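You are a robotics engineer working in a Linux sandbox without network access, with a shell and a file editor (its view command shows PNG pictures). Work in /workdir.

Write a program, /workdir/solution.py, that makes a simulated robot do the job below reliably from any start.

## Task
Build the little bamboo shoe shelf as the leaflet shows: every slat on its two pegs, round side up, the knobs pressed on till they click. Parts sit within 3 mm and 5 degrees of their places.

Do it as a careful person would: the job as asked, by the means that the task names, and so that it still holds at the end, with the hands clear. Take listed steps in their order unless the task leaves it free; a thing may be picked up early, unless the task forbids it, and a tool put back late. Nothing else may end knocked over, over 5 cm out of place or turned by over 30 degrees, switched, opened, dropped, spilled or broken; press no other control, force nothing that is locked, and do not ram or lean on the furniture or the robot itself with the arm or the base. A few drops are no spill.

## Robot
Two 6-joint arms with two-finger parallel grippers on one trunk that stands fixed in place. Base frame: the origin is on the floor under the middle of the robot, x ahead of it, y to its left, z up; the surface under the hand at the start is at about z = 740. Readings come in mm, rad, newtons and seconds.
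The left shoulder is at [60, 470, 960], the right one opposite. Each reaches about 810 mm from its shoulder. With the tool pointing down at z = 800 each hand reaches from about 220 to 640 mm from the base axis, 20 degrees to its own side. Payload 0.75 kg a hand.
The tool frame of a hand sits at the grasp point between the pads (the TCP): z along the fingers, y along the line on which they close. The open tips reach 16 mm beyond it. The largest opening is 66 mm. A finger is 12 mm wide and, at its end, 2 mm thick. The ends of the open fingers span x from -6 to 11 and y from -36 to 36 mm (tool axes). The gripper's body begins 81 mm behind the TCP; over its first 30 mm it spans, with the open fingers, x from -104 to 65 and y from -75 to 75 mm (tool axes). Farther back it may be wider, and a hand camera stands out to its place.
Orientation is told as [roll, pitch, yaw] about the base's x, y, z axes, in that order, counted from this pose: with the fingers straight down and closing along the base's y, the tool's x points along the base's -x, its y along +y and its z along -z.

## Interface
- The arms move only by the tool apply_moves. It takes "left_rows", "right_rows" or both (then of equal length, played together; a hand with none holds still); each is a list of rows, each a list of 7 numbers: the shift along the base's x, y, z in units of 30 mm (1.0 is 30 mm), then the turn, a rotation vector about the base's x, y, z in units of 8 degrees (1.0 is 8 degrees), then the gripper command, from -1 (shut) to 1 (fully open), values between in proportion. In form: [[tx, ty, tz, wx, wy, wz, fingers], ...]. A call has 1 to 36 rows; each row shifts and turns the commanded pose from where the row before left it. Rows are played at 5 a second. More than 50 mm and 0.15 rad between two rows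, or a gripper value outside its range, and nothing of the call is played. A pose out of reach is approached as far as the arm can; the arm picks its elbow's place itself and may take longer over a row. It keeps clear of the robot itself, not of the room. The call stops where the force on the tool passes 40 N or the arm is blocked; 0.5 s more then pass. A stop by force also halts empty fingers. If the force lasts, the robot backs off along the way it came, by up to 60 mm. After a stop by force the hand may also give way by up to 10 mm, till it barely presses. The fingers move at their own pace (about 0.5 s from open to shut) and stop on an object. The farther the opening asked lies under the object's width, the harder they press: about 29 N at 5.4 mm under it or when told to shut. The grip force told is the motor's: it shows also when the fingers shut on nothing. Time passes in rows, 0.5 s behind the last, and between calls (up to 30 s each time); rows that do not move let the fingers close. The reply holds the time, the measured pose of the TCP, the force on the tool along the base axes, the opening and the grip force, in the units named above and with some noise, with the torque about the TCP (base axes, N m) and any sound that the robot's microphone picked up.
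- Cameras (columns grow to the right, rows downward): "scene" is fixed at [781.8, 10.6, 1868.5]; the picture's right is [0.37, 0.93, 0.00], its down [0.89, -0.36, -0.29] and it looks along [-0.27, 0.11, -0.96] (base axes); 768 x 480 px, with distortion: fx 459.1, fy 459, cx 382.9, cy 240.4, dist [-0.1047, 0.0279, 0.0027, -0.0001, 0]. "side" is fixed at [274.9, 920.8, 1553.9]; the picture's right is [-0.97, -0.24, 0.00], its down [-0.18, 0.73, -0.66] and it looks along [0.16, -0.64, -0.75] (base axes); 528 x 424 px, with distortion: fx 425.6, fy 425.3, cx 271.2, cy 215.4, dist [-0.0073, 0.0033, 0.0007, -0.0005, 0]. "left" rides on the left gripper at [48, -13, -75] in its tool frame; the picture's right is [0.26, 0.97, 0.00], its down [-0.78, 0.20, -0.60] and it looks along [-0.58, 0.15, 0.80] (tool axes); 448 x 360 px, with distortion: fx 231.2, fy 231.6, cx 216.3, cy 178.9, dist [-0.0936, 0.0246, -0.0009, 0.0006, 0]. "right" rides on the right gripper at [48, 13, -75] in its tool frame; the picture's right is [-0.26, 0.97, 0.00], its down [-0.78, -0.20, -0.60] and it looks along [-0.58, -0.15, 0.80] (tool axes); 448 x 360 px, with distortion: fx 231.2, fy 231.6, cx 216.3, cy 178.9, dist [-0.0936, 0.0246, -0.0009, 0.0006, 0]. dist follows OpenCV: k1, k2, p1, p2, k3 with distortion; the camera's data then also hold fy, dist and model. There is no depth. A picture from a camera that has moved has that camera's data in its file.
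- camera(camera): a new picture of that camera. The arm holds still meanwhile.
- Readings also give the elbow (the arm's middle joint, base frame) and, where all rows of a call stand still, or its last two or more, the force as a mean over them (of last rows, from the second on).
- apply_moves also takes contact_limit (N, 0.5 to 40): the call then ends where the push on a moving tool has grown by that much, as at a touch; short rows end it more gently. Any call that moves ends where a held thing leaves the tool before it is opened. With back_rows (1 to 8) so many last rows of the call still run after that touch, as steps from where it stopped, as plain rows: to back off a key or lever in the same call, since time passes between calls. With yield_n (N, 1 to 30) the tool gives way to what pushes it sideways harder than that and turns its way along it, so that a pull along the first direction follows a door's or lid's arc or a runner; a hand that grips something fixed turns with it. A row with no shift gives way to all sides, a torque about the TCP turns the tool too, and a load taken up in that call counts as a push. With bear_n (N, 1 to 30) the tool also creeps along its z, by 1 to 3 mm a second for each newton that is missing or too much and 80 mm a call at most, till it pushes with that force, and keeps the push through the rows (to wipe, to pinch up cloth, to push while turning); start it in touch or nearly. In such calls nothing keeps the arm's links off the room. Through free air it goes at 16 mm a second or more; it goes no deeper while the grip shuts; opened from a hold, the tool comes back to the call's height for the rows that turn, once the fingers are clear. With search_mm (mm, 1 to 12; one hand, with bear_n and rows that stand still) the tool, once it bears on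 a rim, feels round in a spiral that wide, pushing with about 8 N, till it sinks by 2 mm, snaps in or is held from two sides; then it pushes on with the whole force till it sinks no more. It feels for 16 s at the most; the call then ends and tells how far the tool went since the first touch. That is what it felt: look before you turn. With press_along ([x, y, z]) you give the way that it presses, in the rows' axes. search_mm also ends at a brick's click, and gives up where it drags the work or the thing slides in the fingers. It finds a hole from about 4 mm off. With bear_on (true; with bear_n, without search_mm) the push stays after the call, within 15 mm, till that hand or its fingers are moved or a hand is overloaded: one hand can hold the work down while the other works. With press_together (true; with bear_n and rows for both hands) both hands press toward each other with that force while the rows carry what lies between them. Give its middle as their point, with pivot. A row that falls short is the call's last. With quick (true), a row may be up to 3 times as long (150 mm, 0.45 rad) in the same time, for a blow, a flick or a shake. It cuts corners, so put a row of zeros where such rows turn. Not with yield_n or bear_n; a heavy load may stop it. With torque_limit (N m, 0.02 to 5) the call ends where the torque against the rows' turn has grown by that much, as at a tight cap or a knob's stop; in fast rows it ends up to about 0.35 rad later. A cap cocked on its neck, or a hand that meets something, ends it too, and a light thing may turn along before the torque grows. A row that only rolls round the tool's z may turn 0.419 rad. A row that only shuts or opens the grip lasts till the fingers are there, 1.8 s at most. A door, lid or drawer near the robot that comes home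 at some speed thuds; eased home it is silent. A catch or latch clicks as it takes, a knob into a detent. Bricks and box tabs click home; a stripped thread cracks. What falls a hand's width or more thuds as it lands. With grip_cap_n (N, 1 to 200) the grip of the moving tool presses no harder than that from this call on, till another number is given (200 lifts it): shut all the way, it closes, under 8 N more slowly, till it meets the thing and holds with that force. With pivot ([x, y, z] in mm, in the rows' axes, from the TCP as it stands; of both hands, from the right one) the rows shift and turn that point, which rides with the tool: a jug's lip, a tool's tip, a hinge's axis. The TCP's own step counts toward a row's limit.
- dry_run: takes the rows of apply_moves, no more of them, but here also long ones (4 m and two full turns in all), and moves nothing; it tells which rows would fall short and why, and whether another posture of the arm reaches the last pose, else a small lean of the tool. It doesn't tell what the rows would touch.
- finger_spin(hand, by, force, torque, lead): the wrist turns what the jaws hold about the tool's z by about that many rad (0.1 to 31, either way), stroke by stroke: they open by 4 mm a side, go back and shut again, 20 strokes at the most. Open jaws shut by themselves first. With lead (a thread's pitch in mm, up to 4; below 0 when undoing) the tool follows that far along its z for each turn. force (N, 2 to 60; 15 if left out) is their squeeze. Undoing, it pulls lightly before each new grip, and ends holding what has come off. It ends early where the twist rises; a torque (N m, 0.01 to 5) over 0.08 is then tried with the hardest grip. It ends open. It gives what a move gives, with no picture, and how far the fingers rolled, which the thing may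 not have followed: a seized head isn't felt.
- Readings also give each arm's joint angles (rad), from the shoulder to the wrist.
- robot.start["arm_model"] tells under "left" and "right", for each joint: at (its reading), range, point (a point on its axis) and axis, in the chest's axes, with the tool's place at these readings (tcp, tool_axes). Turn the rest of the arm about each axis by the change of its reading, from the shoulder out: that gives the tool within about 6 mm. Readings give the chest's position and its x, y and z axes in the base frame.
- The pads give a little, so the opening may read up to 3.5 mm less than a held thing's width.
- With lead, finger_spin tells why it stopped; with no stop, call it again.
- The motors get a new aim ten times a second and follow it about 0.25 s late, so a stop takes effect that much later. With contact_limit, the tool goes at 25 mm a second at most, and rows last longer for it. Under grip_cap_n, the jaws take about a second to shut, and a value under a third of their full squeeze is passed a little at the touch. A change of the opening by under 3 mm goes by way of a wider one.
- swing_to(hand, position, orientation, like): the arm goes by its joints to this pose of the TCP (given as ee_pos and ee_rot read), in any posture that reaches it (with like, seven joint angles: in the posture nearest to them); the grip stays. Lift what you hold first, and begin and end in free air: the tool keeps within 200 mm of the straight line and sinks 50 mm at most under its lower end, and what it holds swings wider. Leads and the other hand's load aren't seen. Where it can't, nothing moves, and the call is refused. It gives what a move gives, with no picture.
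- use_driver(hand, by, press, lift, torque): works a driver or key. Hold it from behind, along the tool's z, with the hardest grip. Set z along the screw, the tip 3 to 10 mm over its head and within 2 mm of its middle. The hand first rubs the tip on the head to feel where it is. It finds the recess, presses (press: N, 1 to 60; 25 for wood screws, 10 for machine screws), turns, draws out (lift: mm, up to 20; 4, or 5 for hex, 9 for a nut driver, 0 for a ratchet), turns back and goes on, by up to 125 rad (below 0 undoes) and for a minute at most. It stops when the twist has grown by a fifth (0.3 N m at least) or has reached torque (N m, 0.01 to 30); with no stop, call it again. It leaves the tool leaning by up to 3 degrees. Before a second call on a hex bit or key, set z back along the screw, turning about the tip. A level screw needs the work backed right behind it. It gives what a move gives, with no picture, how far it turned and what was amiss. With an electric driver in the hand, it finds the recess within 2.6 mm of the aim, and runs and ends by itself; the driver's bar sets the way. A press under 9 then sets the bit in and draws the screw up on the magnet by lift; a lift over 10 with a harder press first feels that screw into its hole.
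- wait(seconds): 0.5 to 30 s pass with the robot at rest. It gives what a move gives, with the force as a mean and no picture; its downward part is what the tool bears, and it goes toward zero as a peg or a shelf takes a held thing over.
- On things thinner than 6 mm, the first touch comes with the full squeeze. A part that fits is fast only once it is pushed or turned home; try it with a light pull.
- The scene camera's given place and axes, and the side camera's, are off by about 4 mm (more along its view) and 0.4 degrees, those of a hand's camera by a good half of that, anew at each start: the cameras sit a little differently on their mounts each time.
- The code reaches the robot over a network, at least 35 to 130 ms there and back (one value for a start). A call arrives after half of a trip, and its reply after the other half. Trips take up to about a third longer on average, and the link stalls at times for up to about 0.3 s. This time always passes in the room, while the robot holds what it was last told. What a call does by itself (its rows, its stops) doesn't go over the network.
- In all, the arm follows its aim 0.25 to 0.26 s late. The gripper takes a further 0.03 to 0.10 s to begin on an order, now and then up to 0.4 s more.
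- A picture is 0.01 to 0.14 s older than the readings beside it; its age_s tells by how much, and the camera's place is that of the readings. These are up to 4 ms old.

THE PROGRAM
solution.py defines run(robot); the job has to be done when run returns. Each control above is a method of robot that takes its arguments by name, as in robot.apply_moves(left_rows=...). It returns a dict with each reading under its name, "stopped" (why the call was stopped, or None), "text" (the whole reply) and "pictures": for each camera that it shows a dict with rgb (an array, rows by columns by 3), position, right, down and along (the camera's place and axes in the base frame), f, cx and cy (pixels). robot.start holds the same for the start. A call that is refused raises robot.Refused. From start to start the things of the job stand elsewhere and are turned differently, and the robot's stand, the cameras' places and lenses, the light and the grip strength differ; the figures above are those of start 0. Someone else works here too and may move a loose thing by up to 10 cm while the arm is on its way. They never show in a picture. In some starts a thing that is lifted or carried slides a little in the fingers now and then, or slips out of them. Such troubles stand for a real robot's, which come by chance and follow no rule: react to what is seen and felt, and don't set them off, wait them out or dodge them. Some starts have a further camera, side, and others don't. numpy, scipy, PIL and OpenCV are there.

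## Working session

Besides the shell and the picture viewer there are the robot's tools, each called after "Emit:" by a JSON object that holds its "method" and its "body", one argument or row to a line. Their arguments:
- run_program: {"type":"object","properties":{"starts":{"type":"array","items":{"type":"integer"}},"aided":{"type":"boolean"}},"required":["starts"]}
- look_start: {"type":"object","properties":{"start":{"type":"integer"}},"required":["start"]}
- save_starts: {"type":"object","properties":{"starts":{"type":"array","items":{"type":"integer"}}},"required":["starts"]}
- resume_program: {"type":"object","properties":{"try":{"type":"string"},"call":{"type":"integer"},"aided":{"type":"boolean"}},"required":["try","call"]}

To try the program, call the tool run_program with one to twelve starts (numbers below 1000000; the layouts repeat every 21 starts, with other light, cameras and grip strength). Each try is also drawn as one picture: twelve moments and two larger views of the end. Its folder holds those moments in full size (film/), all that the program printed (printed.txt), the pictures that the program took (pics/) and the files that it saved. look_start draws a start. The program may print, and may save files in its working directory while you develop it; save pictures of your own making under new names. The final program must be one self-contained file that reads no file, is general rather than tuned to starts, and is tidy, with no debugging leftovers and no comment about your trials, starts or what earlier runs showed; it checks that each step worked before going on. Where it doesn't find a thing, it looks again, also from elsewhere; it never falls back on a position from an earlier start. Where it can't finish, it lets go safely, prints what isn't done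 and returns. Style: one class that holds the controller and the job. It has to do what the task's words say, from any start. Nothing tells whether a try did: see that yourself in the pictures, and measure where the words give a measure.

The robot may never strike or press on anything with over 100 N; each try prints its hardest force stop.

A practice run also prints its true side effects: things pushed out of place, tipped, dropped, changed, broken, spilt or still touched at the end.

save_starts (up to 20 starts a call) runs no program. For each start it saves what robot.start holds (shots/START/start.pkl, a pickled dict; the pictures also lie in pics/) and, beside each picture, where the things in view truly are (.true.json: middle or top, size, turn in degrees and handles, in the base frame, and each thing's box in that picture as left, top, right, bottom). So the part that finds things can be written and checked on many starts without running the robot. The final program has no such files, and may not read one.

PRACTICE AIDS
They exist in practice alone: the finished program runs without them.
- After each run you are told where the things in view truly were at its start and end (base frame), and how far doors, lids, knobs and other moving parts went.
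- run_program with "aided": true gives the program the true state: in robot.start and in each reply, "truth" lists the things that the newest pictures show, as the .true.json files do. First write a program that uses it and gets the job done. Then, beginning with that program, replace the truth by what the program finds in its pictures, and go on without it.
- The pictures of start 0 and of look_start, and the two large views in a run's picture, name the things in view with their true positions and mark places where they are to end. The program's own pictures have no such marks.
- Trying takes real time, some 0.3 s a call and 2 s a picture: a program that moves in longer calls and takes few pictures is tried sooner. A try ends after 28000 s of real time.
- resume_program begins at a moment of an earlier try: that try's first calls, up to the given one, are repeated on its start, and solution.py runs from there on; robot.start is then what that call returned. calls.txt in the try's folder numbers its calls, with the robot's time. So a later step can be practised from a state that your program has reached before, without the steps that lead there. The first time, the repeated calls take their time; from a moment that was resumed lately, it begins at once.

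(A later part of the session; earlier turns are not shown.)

```bash
cd /workdir && cat src/g_job.py
```

```text
    # ------------------------------------------------------------ picking and placing

    def calibrate(self, arm):
        """Looks at the frame from a few postures, which shows most of the arm's errors."""
        toward = self.pose(self.frame)[:2, 3] - arm.shoulder[:2, 3]
        views = (0, 400, 1010, 0, 0), (25, 370, 990, -15, -15), (5, 470, 990, 45, 0), (0, 480, 990, -30, 20)
        for swing, *posture in views:
            self.look_out(arm, np.arctan2(toward[Y], toward[X]) + arm.side * swing * DEG, *posture)
        self.park(arm)

    def sight(self, arm, part):
        """Looks at a part with the hand's camera; if it isn't there, it is lost."""
        before = self.pose(part)
        spread = doubt(8, up=0.2, roll=0.002, yaw=0.12) if self.on_table(part, before) else ASTRAY
        view = self.look(arm.name, [(part, spread)])
        there, seen = self.confirmed(view, part), self.pose(part)
        unsure = not there or part.strayed and self.on_table(part, before)
        if part.kind in ("knob", "post") and unsure and not (part.seat or part.sighted):
            if self.try_rests(view, part, before):
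                there = True
            elif there:
                self.set_pose(part, seen, ON_TABLE)
        if not there:
            self.dismiss(part, before)
            raise Trouble(f"a {part.kind} isn't where it was")
        part.sighted = True
        return view

    def try_rests(self, view, part, pose):
        """From afar it doesn't show which way a round part has toppled: tries all ways in a close picture."""
        spot = pose @ inv(min(rests(part.kind), key=lambda rest: abs(rest[Z, Z] - pose[Z, Z])))
        self.lose(part)
        return self.try_poses(view, part, [pose, *spot @ rests(part.kind)], doubt(3, up=1, roll=0.02, yaw=0.15), 0.45)

    def inspect(self, arm, slat):
        """Finds out which way up a stray slat lies. From one side, upside down looks like rolled: it takes both."""
        faces = None
        for side, spread in ((1, doubt(3, roll=0.15)), (-1, doubt(3, roll=0.012))):
            self.travel(arm, self.angles_for(arm, self.plan_side_view(arm, slat, side)))
            view, seen = self.sight(arm, slat), self.pose(slat)
            faces = faces or [Record(pose=seen @ rest, score=0) for rest in rests("slat")]
            for face in faces * 2:
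                self.set_pose(slat, face.pose, spread)
                support = self.fit(view, [slat], self.mean)[1].get(slat.number)
                face.pose, face.score = self.pose(slat), face.score + (support.score if support else 0)
            self.set_pose(slat, seen, ASTRAY / 2)
        self.set_pose(slat, max(faces, key=lambda face: face.score).pose, doubt(2, roll=0.02))

    def pick(self, move):
        arm, part, table = move.arm, move.part, self.grasps[move.part.kind]

        def tool(back):
            return self.pose(part) @ move.spin @ table.approach[move.grasp] @ shift(z=-back)

        self.park(self.arms[arm.side > 0])
        arm.asked, near = table.opening[move.grasp], {"slat": 16, "rail": 26, "post": 30, "knob": 28}[part.kind]
        if part.kind == "slat" and part.strayed and not part.sighted:
            self.inspect(arm, part)
            return
        self.travel(arm, self.angles_for(arm, tool(BACK_OFF)))
        axis = self.pose(part)[:3, Z]
        self.sight(arm, part)
        if self.pose(part)[:3, Z] @ axis < 0.9:
            return
        self.straight_to(arm, tool(near + 4))
        self.sight(arm, part)
        seat = None if part.seat or part.kind == "knob" else self.seat_under(part)
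        if seat:
            self.put_in_seat(part, seat)
            self.straight_to(arm, self.tool(arm) @ shift(z=near - BACK_OFF))
            return
        if self.miss(arm, tool(near + 4), [PAD]) > 1.5:
            self.ease_to(arm, tool(near), [PAD], 1.5, 3)
        for _ in range(3):
            self.straight_to(arm, tool(0), 5)
            error = apply(self.tool(arm), [PAD])[0] - apply(tool(0), [PAD])[0]
            if norm(error[:2]) < 2 and -2 < error[Z] < 1:
                break
        arm.picked_at, arm.aim, self.heard = self.tool(arm), None, ""
        self.set_opening(arm, 0)
        if not WIDTH[part.kind] - 6 < arm.opening < table.opening[move.grasp] - 3:
            raise Trouble(f"the fingers missed a {part.kind}")
        self.take_load(arm, part, table.rough[move.grasp])
        self.straight_to(arm, shift(z=self.lift_height(part.kind)) @ self.tool(arm), 6)
        self.check_load(arm)

    def take_load(self, arm, part, rough):
        """Notes a part as held, squared up between the pads."""
        pose = inv(self.tool(arm)) @ self.pose(part)
        if part.kind in ("post", "knob"):
            twist = np.cross(pose[:3, Z], unit(pose[:3, Z] * [1, 0, 1]))
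        else:
            across = pose[:3, Y if part.kind == "slat" else X]
            twist = np.cross(across, [0, np.sign(across[Y]), 0])
            twist *= np.arcsin(norm(twist)) / max(norm(twist), 1e-9)
        pose = nudge(shift(*PAD), [0, 0, 0, *twist]) @ shift(*-PAD) @ pose
        pose[Y, 3] = 0
        base = part.seat and part.seat.base
        if base is self.holder:
            part.seat.place = shift(*(inv(self.pose(base)) @ self.pose(part))[:3, 3])
        self.unseat(part)
        if base:
            self.loosen(base, JOSTLE)
        part.arm, arm.load, part.moves, part.leeway = arm, part, part.moves + 1, 0.0
        self.set_pose(part, pose, doubt())
        self.loosen(part, doubt(2, roll=0.08) if rough else doubt(0.8, 0.5, roll=0.015, pitch=0.025))

    def turn_over(self, giver):
        """Passes a slat that is held upside down to the other hand, which takes it by its round side."""
        part, taker = giver.load, self.arms[giver.side > 0]
        self.park(taker)
        (pose, hold), taker.asked = self.plan_meeting(giver, taker), WIDTH["slat"] + 18
        self.travel(giver, self.angles_for(giver, pose @ inv(self.own_pose(part))))
        self.travel(taker, self.angles_for(taker, self.pose(part) @ hold @ shift(z=-BACK_OFF)))
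        for back, unsure in ((30, 5), (14, 1), (-0.5, 0.5)):
            self.cov[taker.wander, taker.wander] += np.diag(np.square(doubt(unsure, roll=unsure / 200)))
            view, prior = self.take_picture(taker.name), self.mean
            self.seek(view, [part])
            cov, view.support = self.fit(view, [part], prior)
            if not self.confirmed(view, part, 0.6):
                self.mean = prior
                raise Trouble("the slat in the other hand can't be made out")
            self.cov = cov
            self.straight_to(taker, self.pose(part) @ hold @ shift(z=-back), 5)
        self.set_opening(taker, 0)
        if not WIDTH["slat"] - 6 < taker.opening < WIDTH["slat"] + 5:
            raise Trouble("the fingers missed the slat in the other hand")
        taken_at = giver.picked_at @ self.own_pose(part) @ UPSIDE_DOWN
        self.take_load(taker, part, rough=False)
        giver.load, taker.aim, taker.picked_at = None, None, taken_at @ inv(self.own_pose(part))
        self.let_go(giver, WIDTH["slat"] + 18)
        self.park(giver)
        return taker

    @staticmethod
    def grips(arm):
        return bool(arm.load) and arm.opening > WIDTH[arm.load.kind] - 8

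    def check_load(self, arm, seat=None):
        """Makes sure that the load is still held and the seat still there, and finds how the load sits."""
        part = arm.load
        if not self.grips(arm):
            raise Trouble(f"a {part.kind} has slipped out")
        self.loosen(part, doubt(0.3, 0.15, roll=0.003, pitch=0.006))
        view = self.look(arm.name, [(part, IN_HAND[part.kind])] + ([(seat.base, ON_TABLE)] if seat else []))
        if not self.confirmed(view, part, 0.35):
            raise Trouble(f"the held {part.kind} can't be made out")
        base = seat and view.support.get(seat.base.number)
        if base and base.points > 40 and base.share < 0.35:
            raise Trouble(f"the {seat.base.kind} isn't where it was")

    def let_go(self, arm, opening):
        self.set_opening(arm, opening)
        self.straight_to(arm, self.tool(arm) @ shift(z=-BACK_OFF))

    def target(self, arm, plan, height):
        """The tool pose that holds the load so high over its place."""
        goal = self.seat_pose(plan.place.seat) if plan.place.seat else plan.place.pose
        return shift(z=height) @ goal @ plan.spin @ inv(self.own_pose(arm.load))

    def load_errors(self, arm, plan):
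        """Where the load's holes, or its foot, are from their places."""
        marks = apply(self.own_pose(arm.load), MARKS[arm.load.kind])
        return apply(self.tool(arm), marks) - apply(self.target(arm, plan, 0), marks)

    def line_up(self, arm, plan, height, offset):
        for _ in range(3):
            marks = apply(self.own_pose(arm.load), MARKS[arm.load.kind])
            self.ease_to(arm, offset @ self.target(arm, plan, height), marks, 0.9, 4)
            self.check_load(arm, plan.place.seat)
            if self.miss(arm, offset @ self.target(arm, plan, height), marks) < 1.3:
                break

    def clicked(self):
        return self.heard.rfind("snap") > self.heard.rfind("pop")

    def lower(self, arm, plan, heights, offset=np.eye(4)):
        """Takes the load down by stages till it is held up, presses a knob on till it clicks, then eases off."""
        lead, self.heard = joint_angles(inv(arm.shoulder) @ arm.command) - arm.angles, ""
        for height in heights:
            self.straight_to(arm, offset @ self.target(arm, plan, height), 3)
            if self.load_errors(arm, plan)[:, Z].mean() > height + 4.2:
                break
        for _ in range(6 if arm.load.kind == "knob" and plan.place.seat else 0):
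            height = self.load_errors(arm, plan)[0, Z]
            if not self.clicked() and -5 < height < 9:
                self.straight_to(arm, offset @ self.target(arm, plan, height - 4), 3)
        self.play(arm, [arm.shoulder @ links(arm.angles + lead)[-1]], rest=1)

    def stays_on(self, arm, plan):
        """Lets go of a knob that has clicked; if it pops at that, grips it and presses it on again."""
        for _ in range(2):
            self.set_opening(arm, WIDTH["knob"] + 11)
            if self.clicked():
                return True
            self.set_opening(arm, 0)
            self.lower(arm, plan, [-1])
        return False

    def insert(self, arm, plan):
        """Lowers the load onto its pegs or into its hole; where it is held up, lifts it and aims anew."""
        part, seat = arm.load, plan.place.seat
        depth = self.seat_depth(part.kind)
        self.straight_to(arm, self.target(arm, plan, depth + 12))
        self.check_load(arm, seat)
        for attempt in range(8):
            offset = shift(*0.35 * max(attempt - 1, 0) * np.array([np.cos(2.4 * attempt), np.sin(2.4 * attempt)]))
            self.line_up(arm, plan, depth + 4, offset)
            self.lower(arm, plan, np.linspace(depth - 5, -1, 2 + int(depth // 18)), offset)
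            self.loosen(seat.base, JOSTLE)
            self.sway(seat)
            if part.kind == "knob" and self.clicked() and self.stays_on(arm, plan):
                return
            self.loosen(part, doubt(0.4, 0.2, roll=SWING[part.kind] / 3, pitch=SWING[part.kind]))
            self.cov[arm.wander, arm.wander] += np.diag(np.square(doubt(1.5, roll=0.005)))
            self.check_load(arm, seat)
            heights = self.load_errors(arm, plan)[:, Z]
            if self.clicked() if part.kind == "knob" else heights.max() < depth / 2 - 1.5:
                return
            self.straight_to(arm, shift(z=depth + 9 - heights.min()) @ self.tool(arm), 4)
            self.sway(seat)
            self.check_load(arm, seat)
        raise Trouble(f"a {part.kind} won't go into its place")

    def put(self, arm, plan):
        part, seat, arm.aim = arm.load, plan.place.seat, plan.place
        self.travel(arm, self.angles_for(arm, self.target(arm, plan, self.lift_height(part.kind) + 5)))
        self.check_load(arm, seat)
        if seat:
            self.insert(arm, plan)
        else:
            self.straight_to(arm, self.target(arm, plan, 8))
            self.lower(arm, plan, (0, -1.5))
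        self.release(arm, plan.place)

    def release(self, arm, place):
        part, seat, pose = arm.load, place.seat, self.pose(arm.load)
        self.set_opening(arm, WIDTH[part.kind] + 11)
        part.arm = arm.load = None
        if seat:
            self.put_in_seat(part, seat)
            self.sway(seat)
        else:
            lying = flat(*pose[:2, 3], heading(pose), place.pose[Z, 3])
            self.set_pose(part, lying, ON_TABLE * [0.4, 0.4, 1, 1, 1, 0.6])
        self.straight_to(arm, self.tool(arm) @ shift(z=-BACK_OFF))
        if seat and part.kind == "knob":
            home = self.clicked()
        else:
            self.sight(arm, part)
            home = not seat or self.seat_error(part, seat) < 5
        if not home:
            self.unseat(part)
            raise Trouble(f"a {part.kind} hasn't gone home")

    def seat_error(self, part, seat):
        marks, wanted = apply(self.pose(part), MARKS[part.kind]), apply(self.seat_pose(seat), MARKS[part.kind])
        return min(norm(marks[::way] - wanted, axis=1).max() for way in (1, -1))

    def seat_under(self, part):
        """The free seat, if any, in which a stray part turns out to be home."""
        return next((seat for seat in self.due_step()
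                     if seat.kind == part.kind and not seat.part and self.seat_error(part, seat) < 2.5), None)

    # ------------------------------------------------------------ the job

    def due_step(self):
        """The seats of the leaflet's first step that isn't complete."""
        return next((seats for seats in self.steps if not all(seat.part for seat in seats)), None)

    def spare_parts(self):
        """Parts that wait for a seat; a post in a hole that isn't due yet may still be moved on."""
        holes = self.steps[1] + self.holder_seats
        waiting = holes[[bool(seat.part) for seat in holes].index(False):]
        return [part for part in self.parts[2:] if not part.lost and not part.arm
                and (not part.seat or any(part.seat is seat for seat in waiting))]

    def best_move(self, parts, **options):
        """The cheapest move among parts of one kind, by way of stopovers where going straight is awkward."""
        moves = [Record(cost=np.inf)]
        for relay in (False, True) if parts else ():
            for part in parts:
                moves.append(self.plan_move(part, self.onward_costs(part, relay, **options)))
                if moves[-1].cost < (np.inf if relay else 1.5):
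                    break
            best = min(moves, key=lambda move: move.cost)
            if best.cost < (np.inf if relay else 11):
                return best
        return None

    def move_aside(self, part):
        """A move to a stopover from which the part can be fetched when the last of its kind is due."""
        last = max(step for step, seats in enumerate(self.steps) if seats[0].kind == part.kind)
        return self.best_move([part], coming=self.built_before(last), detour=np.inf)

    def clear_way(self, part):
        """A move that takes away a loose part which keeps the hands from this one."""
        for other in self.spare_parts() if np.isinf(self.pick_costs(part).min()) else ():
            if other is not part and not other.seat and norm(self.pose(other)[:2, 3] - self.pose(part)[:2, 3]) < 300:
                other.lost = True
                helps = np.isfinite(self.pick_costs(part).min())
                other.lost = False
                if helps:
                    self.keep_clear.append((self.pose(part), np.array([120, 120, 10])))
                    move = self.move_aside(other)
                    if move:
                        return move
        return None

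    def squeeze_in(self, part):
        """Lets the hand brush the neighbours of a part that no grasp reaches otherwise; tells whether that helps."""
        while np.isinf(self.pick_costs(part).min()):
            if part.leeway >= MOST_LEEWAY:
                return False
            part.leeway += MOST_LEEWAY / 3
        return part.leeway > 0

    def prepare(self, spare):
        """A move that lays a part ready which couldn't go straight to its seat once the posts stand."""
        for kind in ("slat", "knob", "rail"):
            for pair in self.share_out([part for part in spare if part.kind == kind]):
                if pair.extra >= RELAY_COST and pair.part.moves < 2 + pair.part.setbacks:
                    move = self.move_aside(pair.part) or self.clear_way(pair.part)
                    move = move or self.squeeze_in(pair.part) and self.move_aside(pair.part)
                    if move and (not move.part.moves or move.cost < pair.now + pair.extra + 3):
                        return move
        return None

    def next_move(self, step):
        """Strays go first, then the parts that are best used in this step."""
        if self.frame.lost:
            raise Trouble("the frame isn't found")
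        spare = sorted(self.spare_parts(), key=lambda part: part.setbacks)
        due = [part for part in spare if part.kind == step[0].kind]
        pairs = [] if step is self.steps[1] else self.share_out(due)
        strays = [part for part in spare if not part.seat and not self.on_table(part, self.pose(part))]
        move = self.best_move([part for part in strays if part.kind == step[0].kind])
        move = move or next(filter(None, (self.move_aside(part) for part in strays if not part.sighted)), None)
        if not move and step is self.steps[1] and not any(seat.part for seat in step):
            move = self.prepare(spare)
        if not move and step is self.steps[0]:
            move = self.best_move([pair.part for pair in pairs if not pair.seat.anchors])
        if not move and step is self.steps[2] and due:
            move = self.best_move([max(due, key=lambda part: self.pick_costs(part, self.built_before(3)).min())])
        move = move or self.best_move(due) or next(filter(None, map(self.clear_way, due)), None)
        move = move or self.best_move([part for part in due if self.squeeze_in(part)])
        if not move:
            self.search_anew(due)
            raise Trouble(f"no {step[0].kind} can be brought to its place")
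        return move

    def search_anew(self, due):
        """Gives up strays that may be lookalikes or, if there are none, allows again the places ruled out before."""
        doubtful = [part for part in due if part.strayed and not part.sighted]
        for part in doubtful:
            self.dismiss(part, self.pose(part))
        if not doubtful:
            self.phantoms = []

    def bring(self, arm, onward=None):
        """Puts the load into a seat or, if that isn't due or keeps failing, somewhere to wait."""
        part = arm.load
        if part.kind == "slat" and self.own_pose(part)[Z, Z] > 0:
            arm = self.turn_over(arm)
        plan = onward and self.plan_put(arm, onward)
        if not plan or plan.cost > 25:
            detour = np.inf if part.kind != self.due_step()[0].kind else 50 * (part.setbacks % 3 == 2)
            plan = self.plan_put(arm, self.onward_costs(part, True, detour=detour))
        if not np.isfinite(plan.cost):
            raise Trouble(f"the {part.kind} sits badly in the fingers")
        self.put(arm, plan)

    def give_back(self, arm):
        """Sets the load down by touch where it was taken."""
        above = shift(z=self.lift_height(arm.load.kind) + 20) @ arm.picked_at
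        try:
            self.travel(arm, self.angles_for(arm, above))
            drop = np.linspace(0, arm.picked_at[Z, 3] - self.tool(arm)[Z, 3], 20)
            self.play(arm, shift(z=drop) @ arm.command, contact_limit=8)
        except Trouble as trouble:
            print("Setting down:", trouble)
        self.forget_load(arm)

    def forget_load(self, arm):
        part, arm.load = arm.load, None
        part.home, part.arm, self.mean[part.slot] = self.pose(part), None, 0
        self.lose(part)
        self.let_go(arm, WIDTH[part.kind] + 14)

    def recover(self):
        """Gets the hands clear, finds all parts anew, and goes on with a load that is still held."""
        for arm in self.arms:
            if arm.load and not self.grips(arm):
                self.forget_load(arm)
            elif arm.load and arm.load.kind == "knob" and arm.aim and self.clicked():
                self.release(arm, arm.aim)
            elif arm.load and arm.load.setbacks % 4 == 0:
                self.straight_to(arm, shift(z=self.lift_height(arm.load.kind)) @ self.tool(arm), 5)
                self.give_back(arm)
            elif arm.load and not arm.parked:
                self.straight_to(arm, shift(z=self.lift_height(arm.load.kind)) @ self.tool(arm), 5)
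            elif not arm.parked:
                self.let_go(arm, max(arm.asked, arm.opening + 11) if arm.asked == 0 else arm.asked)
        self.survey()
        for arm in self.arms:
            if arm.load:
                self.bring(arm)

    def get_ready(self):
        """Finds the parts, learns the arms' errors and settles the order of the posts."""
        self.survey(thorough=False)
        if self.frame.lost or self.holder.lost:
            raise Trouble("the frame or the holder of the posts isn't found")
        for arm in self.arms:
            self.calibrate(arm)
        if self.missing():
            self.survey()
        side = np.sign(self.pose(self.holder)[Y, 3] - self.pose(self.frame)[Y, 3])
        self.steps[1].sort(key=lambda seat: (side * seat.place[Y, 3], -seat.place[X, 3]))
        self.ready = True

    def advance(self, step):
        """Moves one part; when that completes a step of the leaflet, checks the whole table."""
        move = self.next_move(step)
        self.current = move.part
        self.pick(move)
        if move.arm.load:
            self.bring(move.arm, move.onward)
            self.phantoms = []
        if step is not self.due_step():
            self.survey()

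    def build(self):
        """Works through the leaflet. Whatever goes wrong, it gets clear, looks again and goes on from there."""
        upset, setbacks = False, 0
        for _ in range(MOST_MOVES):
            try:
                if upset:
                    self.recover()
                upset = False
                if not self.ready:
                    self.get_ready()
                if not self.due_step():
                    return
                self.advance(self.due_step())
            except Exception as trouble:
                print("Setback:", trouble)
                upset, setbacks = True, setbacks + 1
                self.current.setbacks += 1
                if setbacks >= MOST_SETBACKS:
                    return

    def finish(self):
        """Sets down what is still held, gets both hands clear and tells what isn't done."""
        for arm, action in product(self.arms, (self.give_back, self.park)):
            try:
                if arm.load or action == self.park:
                    action(arm)
            except Exception as trouble:
                print("While getting clear:", trouble)
        for name, seats in zip(("lower slats", "posts", "top rails", "knobs", "upper slats"), self.steps):
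            missing = sum(not seat.part for seat in seats)
            if missing:
                print(f"Not done: {missing} of the {len(seats)} {name}.")
        if not self.due_step():
            print("The shelf is built.")


def run(robot):
    builder = ShelfBuilder(robot)
    builder.build()
    builder.finish()
```

```bash
cd /workdir && cat src/f_plan.py src/d_motion.py
```

```text
    # ------------------------------------------------------------ planning

    def part_boxes(self, part, pose=None):
        pose = self.pose(part) if pose is None else pose
        return [(pose @ shift(*centre), half) for centre, half in part.shape.boxes]

    def obstacles(self, without=None, coming=()):
        """Boxes of all that stands around, of the robot's stand and of the parts that will fill the coming seats."""
        boxes = self.leaflets + [(arm.shoulder @ shift(0, -arm.side * inward, z), np.array(half)) for arm in self.arms
                                 for inward, z, half in ((0, -180, (110, 110, 130)), (190, -195, (130, 300, 60)))]
        for part in self.parts:
            leaves = coming and part.seat and part.seat.base is self.holder
            if part is not without and not part.lost and not part.arm and not leaves:
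                boxes = boxes + self.part_boxes(part)
        for seat in coming:
            boxes = boxes + self.part_boxes(Record(shape=self.models[seat.kind]), self.seat_pose(seat))
        return boxes

    def room_around(self, part, poses, others):
        boxes = [box for other in others for box in self.part_boxes(other)]
        return ball_gaps(apply(poses, part.shape.balls[:, :3]), part.shape.balls[:, 3], boxes).min(-1)

    def arm_gaps(self, arm, angles, opening, boxes, load=None):
        """For each posture, the least spare room of the hand, the forearm and the load; also that over clutter."""
        frames = self.true_links(arm, angles)
        balls = hand_balls(arm.side, opening)
        if load:
            held = load.shape.balls
            balls = np.vstack([balls, np.c_[apply(self.own_pose(load), held[:, :3]), held[:, 3:]]])
        forearm = [(0, 0, z, 42, 8) for z in range(0, 300, 50)]
        centres = np.concatenate([apply(frames[6], balls[:, :3]), apply(frames[2], np.array(forearm)[:, :3])], -2)
        radii, margins = np.vstack([balls, forearm])[:, 3:].T
        height = centres[..., Z] - TABLE_Z - radii
        spare = np.minimum(ball_gaps(centres, radii, boxes), np.where(margins > 1, height, height + 4)) - margins
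        if self.clutter is None:
            return spare.min(-1), spare.min(-1)
        return spare.min(-1), np.maximum(on_map(self.clutter, centres) - radii, height - 45).min(-1)

    def pose_costs(self, arm, tools, opening, lift, boxes):
        """How awkward it is to grasp or let go at each tool pose; infinite where the arm can't.

        Near a straight elbow or wrist the tool is hard to place finely.
        """
        costs, which = np.full(len(tools), np.inf), np.arange(len(tools))
        wrists = tools[:, :3, 3] - HAND_LENGTH * tools[:, :3, 2] - arm.shoulder[:3, 3]
        which = which[norm(wrists, axis=1) < 625]
        costs[which] = 0
        for stage in (shift(z=lift) @ tools, tools @ shift(z=-BACK_OFF), tools):
            if len(which):
                angles = self.angles_for(arm, stage[which])
                spare = np.minimum(angles - JOINT_LOW, JOINT_HIGH - angles).min(1)
                costs[which] += np.where(spare > 0, 1.5 * np.square(np.maximum(1 - spare / 0.25, 0)), np.inf)
                costs[which] += 2.5 * np.square(np.maximum(1.05 - angles[:, 2], 0) / 0.6)
                costs[which] += np.interp(angles[:, 4], [0.08, 0.22, 0.4], [7, 1.2, 0])
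                angles, which = angles[spare > 0], which[spare > 0]
            if len(which):
                room, over_clutter = self.arm_gaps(arm, angles, opening, boxes)
                cramped = np.maximum(1 - room / 3, 0) + np.clip(-over_clutter / 8, 0, 3)
                costs[which] += np.where(room > 0, cramped, np.inf)
                which = which[room > 0]
        return costs

    def place_costs(self, arm, kind, places, tools, boxes, opening=None):
        """Costs, by place, grasp and symmetric turn of the part, of having the tool at its place."""
        spins = self.grasps[kind].spins
        costs = [self.pose_costs(arm, (place.pose @ spins[None] @ tools[:, None]).reshape(-1, 4, 4),
                                 opening or WIDTH[kind] + 11, self.lift_height(kind), boxes)
                 for place in places]
        return np.reshape(costs, (len(places), len(tools), len(spins)))

    @staticmethod
    def seat_depth(kind):
        return {"slat": PEG_LENGTH, "post": POST_FOOT, "rail": POST_LENGTH - POST_SHOULDER,
                "knob": POST_LENGTH - POST_SHOULDER - RAIL_TOP}[kind]

    def lift_height(self, kind):
        return self.seat_depth(kind) + 22

    def place_at(self, seat, cost=0.0):
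        return Record(seat=seat, pose=self.seat_pose(seat), cost=cost)

    def goals(self, part):
        """Where a part may go next: posts fill their seats in order, the far rail is best laid first."""
        for seats in self.steps:
            seats = [seat for seat in seats if seat.kind == part.kind and not seat.part]
            regrets = [part.regrets.get(seat.name, 0) for seat in seats]
            free = [self.place_at(seat, regret - min(regrets)) for seat, regret in zip(seats, regrets)]
            if free:
                free[-1].cost += 6.0 * (part.kind == "rail" and len(free) > 1)
                return free[:1] if part.kind == "post" else free
        return []

    def built_before(self, step):
        """The seats, still free, whose parts will stand in the way when this step is due."""
        return [seat for seats in self.steps[1:step] for seat in seats if not seat.part]

    def share_out(self, parts):
        """Matches parts of one kind to the free seats so that few need a stopover.

        Each part gets its regrets: the cost of the best match in which it takes a certain seat.
        """
        now, seats, columns = np.array([[min(self.pick_costs(part).min(), 30)] for part in parts]), [], []
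        for step in range(len(self.steps)):
            free = [seat for seat in self.steps[step] if parts and seat.kind == parts[0].kind and not seat.part]
            if free:
                coming = self.built_before(step)
                picks = np.array([self.pick_costs(part, coming).min(2) for part in parts])
                use = self.use_costs(free[0].kind, [self.place_at(seat) for seat in free], self.obstacles(None, coming))
                walled_in = bool(coming) & (picks.min((1, 2))[:, None] >= np.minimum(now + 2, 7))
                columns.append(np.maximum((picks[:, :, None] + use).min((1, 3)) - now, RELAY_COST * walled_in))
                seats += free
        if not seats:
            return []
        extra = np.hstack(columns)
        costs = np.interp(extra, [0, RELAY_COST, 3 * RELAY_COST], [0, RELAY_COST, 1.5 * RELAY_COST])
        for (row, part), (column, seat) in product(enumerate(parts), enumerate(seats)):
            rest = np.delete(np.delete(costs, row, 0), column, 1)
            own = costs[row, column] * any(seat is other for other in self.due_step())
            part.regrets[seat.name] = 2 * (own + rest[linear_sum_assignment(rest)].sum())
        return [Record(part=parts[row], seat=seats[column], extra=extra[row, column], now=now[row, 0])
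                for row, column in zip(*linear_sum_assignment(costs))]

    def stopovers(self, part, boxes):
        """Places where a part can wait for another grasp: free holes for a post, else free spots of the table.

        A rail may also lie on the lower slats.
        """
        if part.kind == "post":
            return [self.place_at(seat) for seat in self.steps[1] + self.holder_seats if not seat.part][1:]
        x, y = np.array([*product(np.arange(self.table_front, 660, 10), range(-500, 501, 15))]).T
        balls, spots, rooms = part.shape.balls, [], []
        for yaw in {"slat": range(-90, 90, 15), "rail": range(-90, 90, 5), "knob": [0]}[part.kind]:
            poses = flat(x, y, yaw * DEG)
            centres = apply(poses, balls[:, :3])
            room = (on_map(self.clutter, centres) - balls[:, 3]).min(1) * (centres[..., X].min(1) >= self.table_front)
            if room.max() > 11:
                spots.append(poses[room > 11])
                gaps = ball_gaps(centres[room > 11], balls[:, 3], boxes + self.keep_clear)
                rooms.append(np.minimum(room[room > 11], gaps.min(1)))
        poses, room, places = np.concatenate(spots + [shift()[None]]), np.concatenate(rooms + [[0]]), []
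        ends = apply(poses, np.array(MARKS[part.kind])[[0, -1]])
        merit = np.where(room > 11, np.minimum(room, 30) - np.abs(poses[:, Y, 3]) / 25, -np.inf)
        while len(places) < 70 and merit.max() > -np.inf:
            best = merit.argmax()
            places.append(Record(seat=None, pose=poses[best], cost=max(0.0, 25 - room[best]) / 7))
            apart = [norm(ends - ends[best, order], axis=2).max(1) for order in ([0, 1], [1, 0])]
            merit[np.minimum(*apart) < 42] = -np.inf
        deck = self.pose(self.frame) @ shift(z=FRAME_TOP + SLAT_TOP)
        if part.kind == "rail" and all(seat.part for seat in self.steps[0]):
            if ball_gaps(apply(shift(z=8) @ deck, balls[:, :3]), balls[:, 3], boxes).min() > 0:
                places.append(Record(seat=None, pose=deck, cost=1.0))
        return places

    def use_costs(self, kind, places, boxes):
        """Costs, by arm, place and grasp, of setting a part down or taking it up again."""
        tools, index = np.unique(self.grasps[kind].held.round(6), axis=0, return_inverse=True)
        costs = np.array([self.place_costs(arm, kind, places, tools, boxes).min(2) for arm in self.arms])
        return costs[..., index.ravel()] + np.outer([bool(place.seat) for place in places], self.grasps[kind].blind)

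    def onward_costs(self, part, relay, coming=(), detour=0.0):
        """What is left to do from the goals and, if relay, from stopovers; also from each arm's each grasp.

        The part waits at its stopover till the coming seats are filled. Going straight to a goal costs the detour.
        """
        boxes, goals = self.obstacles(part, coming), self.goals(part)
        places = goals + (self.stopovers(part, boxes) if relay else [])
        costs, is_goal = np.array([place.cost for place in places]), np.arange(len(places)) < len(goals)
        wanted = is_goal & (costs < (7 if np.isinf(detour) else np.inf))
        use, left = self.use_costs(part.kind, places, boxes), np.where(wanted, costs, np.inf)
        for hop in range(2):
            once_held = (use + left[:, None]).min(1) + self.grasps[part.kind].cost
            from_there = (use + once_held[:, None]).min((0, 2)) + costs + 5
            left = np.where(is_goal, costs + detour, np.minimum(left, from_there))
            if coming and not hop:
                use = self.use_costs(part.kind, places, self.obstacles(part))
        return Record(places=places, left=left, once_held=(use + left[:, None]).min(1))

    def face(self, part):
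        """The turn in a part's frame that brings its underside down, if it is a slat that lies upside down."""
        return UPSIDE_DOWN if part.kind == "slat" and self.pose(part)[Z, Z] < 0 else shift()

    def pick_costs(self, part, coming=()):
        """Costs of taking a part where it is, by arm, grasp and symmetric turn."""
        table, place = self.grasps[part.kind], Record(pose=self.pose(part) @ self.face(part))
        boxes = [(pose, half - part.leeway) for pose, half in self.obstacles(part, coming)]
        costs = np.full((2, len(table.cost), len(table.spins)), np.inf)
        for (number, arm), opening in product(enumerate(self.arms), np.unique(table.opening)):
            same = (table.opening == opening) & ((table.aside == 0) | (part.strayed or part.setbacks + part.leeway > 0))
            wedged = table.approach[same] @ shift(y=0.8 * table.aside[same])
            costs[number, same] = self.place_costs(arm, part.kind, [place], wedged, boxes, opening)[0]
        # Skewed jaws swing a slat round as they shut.
        for share in (0.3, 0.6, 0.9, 1.1) if table.skew.any() else ():
            swings = shift(table.offset) @ turn(Z, share * table.skew) @ shift(-table.offset)
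            centres = apply(place.pose @ table.spins @ swings[:, None], part.shape.balls[:, :3])
            room = ball_gaps(centres, np.full(centres.shape[2], WIDTH[part.kind] / 2), boxes).min(2)
            costs[:, (room < 0) & (table.skew[:, None] != 0)] = np.inf
        return costs + table.cost[:, None]

    def plan_move(self, part, onward):
        """The cheapest arm and grasp for a part; after setbacks with it, chance varies the choice."""
        total = self.pick_costs(part) + onward.once_held[..., None]
        for shape in ((2, 1, 1), (total.shape[1], 1), total.shape[2]):
            total += 1.5 * min(part.setbacks, 4) * self.random.random(shape)
        number, grasp, spin = np.unravel_index(total.argmin(), total.shape)
        return Record(cost=total.min(), part=part, arm=self.arms[number], grasp=grasp,
                      spin=self.face(part) @ self.grasps[part.kind].spins[spin], onward=onward)

    def plan_put(self, arm, onward):
        """The best place, and turn of the part there, for the load as it really sits in the fingers."""
        part = arm.load
        costs = self.place_costs(arm, part.kind, onward.places, inv(self.own_pose(part))[None], self.obstacles(part))
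        costs = costs[:, 0] + onward.left[:, None]
        place, spin = np.unravel_index(costs.argmin(), costs.shape)
        return Record(cost=costs.min(), place=onward.places[place], spin=self.grasps[part.kind].spins[spin])

    def plan_side_view(self, arm, part, side):
        """A tool pose from which the hand's camera sees a slat aslant, as far as possible from that side."""
        yaw, tilt, back = np.array([*product((-120, -90, -60, 60, 90, 120), range(-60, 41, 10), (85, 115))]).T
        tools = self.face(part) @ turn(Z, yaw * DEG) @ turn(Y, np.pi - tilt * DEG) @ shift(z=-back)
        eyes = (tools @ self.own_pose(self.cameras[arm.name]))[:, :3, 3]
        costs = 12 * np.abs(np.arctan2(eyes[:, Y], np.abs(eyes[:, Z])) - 0.65 * side) + 6 * np.abs(np.cos(yaw * DEG))
        tools = self.pose(part) @ tools
        return tools[np.argmin(costs + self.pose_costs(arm, tools, arm.asked + 30, 0, self.obstacles()) / 2)]

    def plan_meeting(self, giver, taker):
        """A pose in free air for the giver's slat, its round side toward the taker, and the taker's hold on it."""
        part, table, boxes = giver.load, self.grasps["slat"], self.obstacles()
        x, y, z, yaw, spin = np.array([*product((330, 420), (-120, 0, 120), (1040, 1120), (-0.5, 0, 0.5), range(12))]).T
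        poses = flat(x, y, yaw, z) @ turn(X, giver.side * np.pi / 2) @ turn(Z, spin * 30 * DEG)
        hold, plain = inv(self.own_pose(part)), ~table.rough & (np.abs(table.tilt) < 0.3)
        holds = table.spins @ table.held[plain, None]
        costs = self.place_costs(taker, "slat", [Record(pose=pose) for pose in poses], table.held[plain], boxes)
        costs += self.pose_costs(giver, poses @ hold, FULL_OPENING, 0, boxes)[:, None, None]
        costs += (table.cost + self.onward_costs(part, True).once_held[int(taker.side < 0)])[plain, None]
        costs[:, np.abs(apply(holds, [PAD])[..., 0, X] - apply(hold, [PAD])[0, X]) < 45] = np.inf
        # The taker's camera should look down rather than up.
        costs += 3 * (poses[:, None, None] @ holds @ self.own_pose(self.cameras[taker.name]))[..., Z, Z]
        costs += 2 * self.random.random(len(poses))[:, None, None]
        if np.isinf(costs.min()):
            raise Trouble("the hands can't meet")
        pose, *grasp = np.unravel_index(costs.argmin(), costs.shape)
        return poses[pose], holds[tuple(grasp)]

    def other_hand(self, arm):
        """Boxes for the other hand and its load, while that hand holds something out."""
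        other = self.arms[arm.side > 0]
        if other.parked or not other.load:
            return []
        return self.part_boxes(other.load) + [(self.tool(other) @ shift(*ball[:3]), np.full(3, ball[3]))
                                              for ball in hand_balls(other.side, other.opening)]

    def travel(self, arm, goal):
        """Moves to these joint readings through free air, raising the arm or going round as far as needed."""
        amounts = np.array([*product((0, 0.06, 0.14, 0.25, 0.4, 0.6), repeat=2)])[..., None]
        ends, best = np.array([arm.angles, self.within_reach(arm, goal)]), Record(cost=np.inf)
        boxes = self.obstacles() + self.other_hand(arm)
        for scatter in (0, 0.4, 0.4, 0.7, 0.7, 1, 1):
            ways = [0, -1, 0.3, 0, 0.7, 0] + scatter * self.random.standard_normal((len(amounts), 2, 6))
            vias = np.clip(ends + amounts * ways, np.minimum(JOINT_LOW, ends), np.maximum(JOINT_HIGH, ends))
            routes = np.concatenate([0 * vias[:, :1] + arm.angles, vias, 0 * vias[:, :1] + goal], 1)
            postures = np.concatenate([np.linspace(routes[:, leg], routes[:, leg + 1], count, axis=1)
                                       for leg, count in enumerate((14, 30, 14))], 1)
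            room = np.minimum(*self.arm_gaps(arm, postures, arm.opening if arm.load else arm.asked, boxes, arm.load))
            steps = norm(np.diff(links(postures)[-1][..., :3, 3], axis=1), axis=2)
            squeeze = np.maximum(np.minimum(room[:, [0, -1]].min(1), 10) - room.min(1), 0)
            cost = (steps * (1 + np.square(np.maximum(26 - room[:, 1:], 0) / 4))).sum(1) + 1000 * squeeze
            k = cost.argmin()
            if cost[k] < best.cost:
                best = Record(cost=cost[k], route=routes[k], squeeze=squeeze[k], room=room[k].min())
            if best.squeeze < 1.5:
                break
        if best.squeeze > 3 and best.room < 0:
            raise Trouble(f"no free way for the {arm.name} arm")
        self.follow(arm, [b for a, b in zip(best.route, best.route[1:]) if np.abs(b - a).max() > 1e-6] or [goal])
        arm.command = arm.shoulder @ links(arm.angles + arm.way * FRICTION)[-1]

    # ------------------------------------------------------------ moving

    @staticmethod
    def read_tool(reply, name):
        roll, pitch, yaw = reply[name + "_ee_rot"]
        return shift(*reply[name + "_ee_pos"]) @ turn(Z, yaw) @ turn(Y, pitch) @ turn(X, roll) @ turn(Y, np.pi)

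    def note_tool(self, arm, reading):
        """Takes in a new reading; the part of the arm's error that no model explains drifts with the way gone."""
        way = gap(reading, arm.shoulder @ links(arm.angles)[-1])
        kept = np.exp(-norm(way[:3]) / 200 - norm(way[3:]))
        self.mean[arm.wander] *= kept
        self.cov[arm.wander] *= kept
        self.cov[:, arm.wander] *= kept
        self.cov[arm.wander, arm.wander] += (1 - kept ** 2) * np.diag(np.square(ARM_WANDER))
        arm.angles = joint_angles(inv(arm.shoulder) @ reading)

    def play(self, arm, commands, rest=2, **options):
        """Commands these tool poses, one a row, then rests; raises Trouble if the call is cut short."""
        commands, arm.parked = list(commands) + [commands[-1]] * rest, False
        for first in range(0, len(commands), 36):
            rows = []
            for command in commands[first:first + 36]:
                step, arm.command = gap(command, arm.command), command
                rows.append([*step[:3] / 30, *step[3:] / (8 * DEG), 2 * arm.asked / FULL_OPENING - 1])
            reply = self.robot.apply_moves(**{arm.name + "_rows": np.array(rows).tolist()}, **options)
            reading, arm.opening = self.read_tool(reply, arm.name), reply[arm.name + "_opening"]
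            self.heard += reply.get("heard", "")
            for finger, way in zip(arm.fingers, (-1, 1)):
                finger.home = shift(y=way * arm.opening / 2)
            cut_short = reply["stopped"] or next((key for key in reply if "out of reach" in key), None)
            if cut_short:
                arm.command, arm.way = reading, np.zeros(6)
            self.note_tool(arm, reading)
            if cut_short:
                raise Trouble(f"the {arm.name} arm stopped: {cut_short}")
        return reply

    def follow(self, arm, waypoints, pace=28.0):
        """Moves through joint readings, at so many mm a row, with each joint's aim set ahead by its friction."""
        path, last = [joint_angles(inv(arm.shoulder) @ arm.command)], arm.angles
        for waypoint in waypoints:
            moving = np.abs(waypoint - last) > 0.4 * np.minimum(FRICTION, 0.004)
            way = np.where(moving, np.sign(waypoint - last), arm.way)
            path += self.between(path[-1], path[-1] + (way - arm.way) * FRICTION, 15)
            path += self.between(path[-1], path[-1] + moving * (waypoint - last), pace)
            arm.way, last = way, np.where(moving, waypoint, last)
        return self.play(arm, arm.shoulder @ links(np.array(path[1:] or path))[-1], rest=1)

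    @staticmethod
    def between(start, end, pace):
        """Joint angles after start up to end, close enough together to be rows."""
        if np.abs(end - start).max() < 1e-5:
            return []
        tools = links(np.linspace(start, end, 11))[-1]
        steps = np.array([gap(b, a) for a, b in zip(tools, tools[1:])])
        count = 10 * max(norm(steps[:, :3], axis=1).max() / pace, norm(steps[:, 3:], axis=1).max() / 0.125)
        return list(np.linspace(start, end, int(count) + 2)[1:])

    def straight_to(self, arm, tool, pace=10.0):
        """Moves the tool along a straight line to a pose nearby."""
        now = self.tool(arm)
        step = gap(tool, now)
        pieces = 1 + int(norm(step[:3]) // 45)
        waypoints = self.angles_for(arm, nudge(now, np.outer(np.arange(1, pieces + 1) / pieces, step)))
        return self.follow(arm, np.clip(waypoints, JOINT_LOW - JOINT_SLACK, JOINT_HIGH + JOINT_SLACK), pace)

    @staticmethod
    def within_reach(arm, angles):
        if (np.minimum(angles - JOINT_LOW, JOINT_HIGH - angles) < -JOINT_SLACK).any():
            raise Trouble(f"the {arm.name} arm can't reach")
        return angles

    def miss(self, arm, tool, points):
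        """How far these points of the tool frame are from where they belong; height counts less."""
        error = apply(tool, points) - apply(self.tool(arm), points)
        return max(norm(error[:, :2], axis=1).max(), 0.35 * np.abs(error[:, Z]).max())

    def ease_to(self, arm, tool, points, tolerance, tries):
        """Comes down to a pose till it is within tolerance; the same run-up each time makes friction repeat."""
        aim = goal = self.within_reach(arm, self.angles_for(arm, tool))
        way = np.where(self.angles_for(arm, shift(z=-5) @ tool) >= goal, 1, -1)
        for attempt in range(tries):
            self.follow(arm, [aim - way * RUN_UP, aim], 3)
            if self.miss(arm, tool, points) < tolerance:
                break
            aim = goal + (attempt + 1) / (attempt + 4) * (arm.angles - goal)

    def set_opening(self, arm, opening):
        arm.asked = opening
        return self.play(arm, [arm.command], rest=3)

    def park(self, arm):
        """Swings the arm out to its own side, clear of the work and of the view from above."""
        if not arm.parked:
            self.travel(arm, np.array([1.35 * arm.side, -0.3, 1.75, 0, 1.69, 0]))
            arm.parked = True
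```

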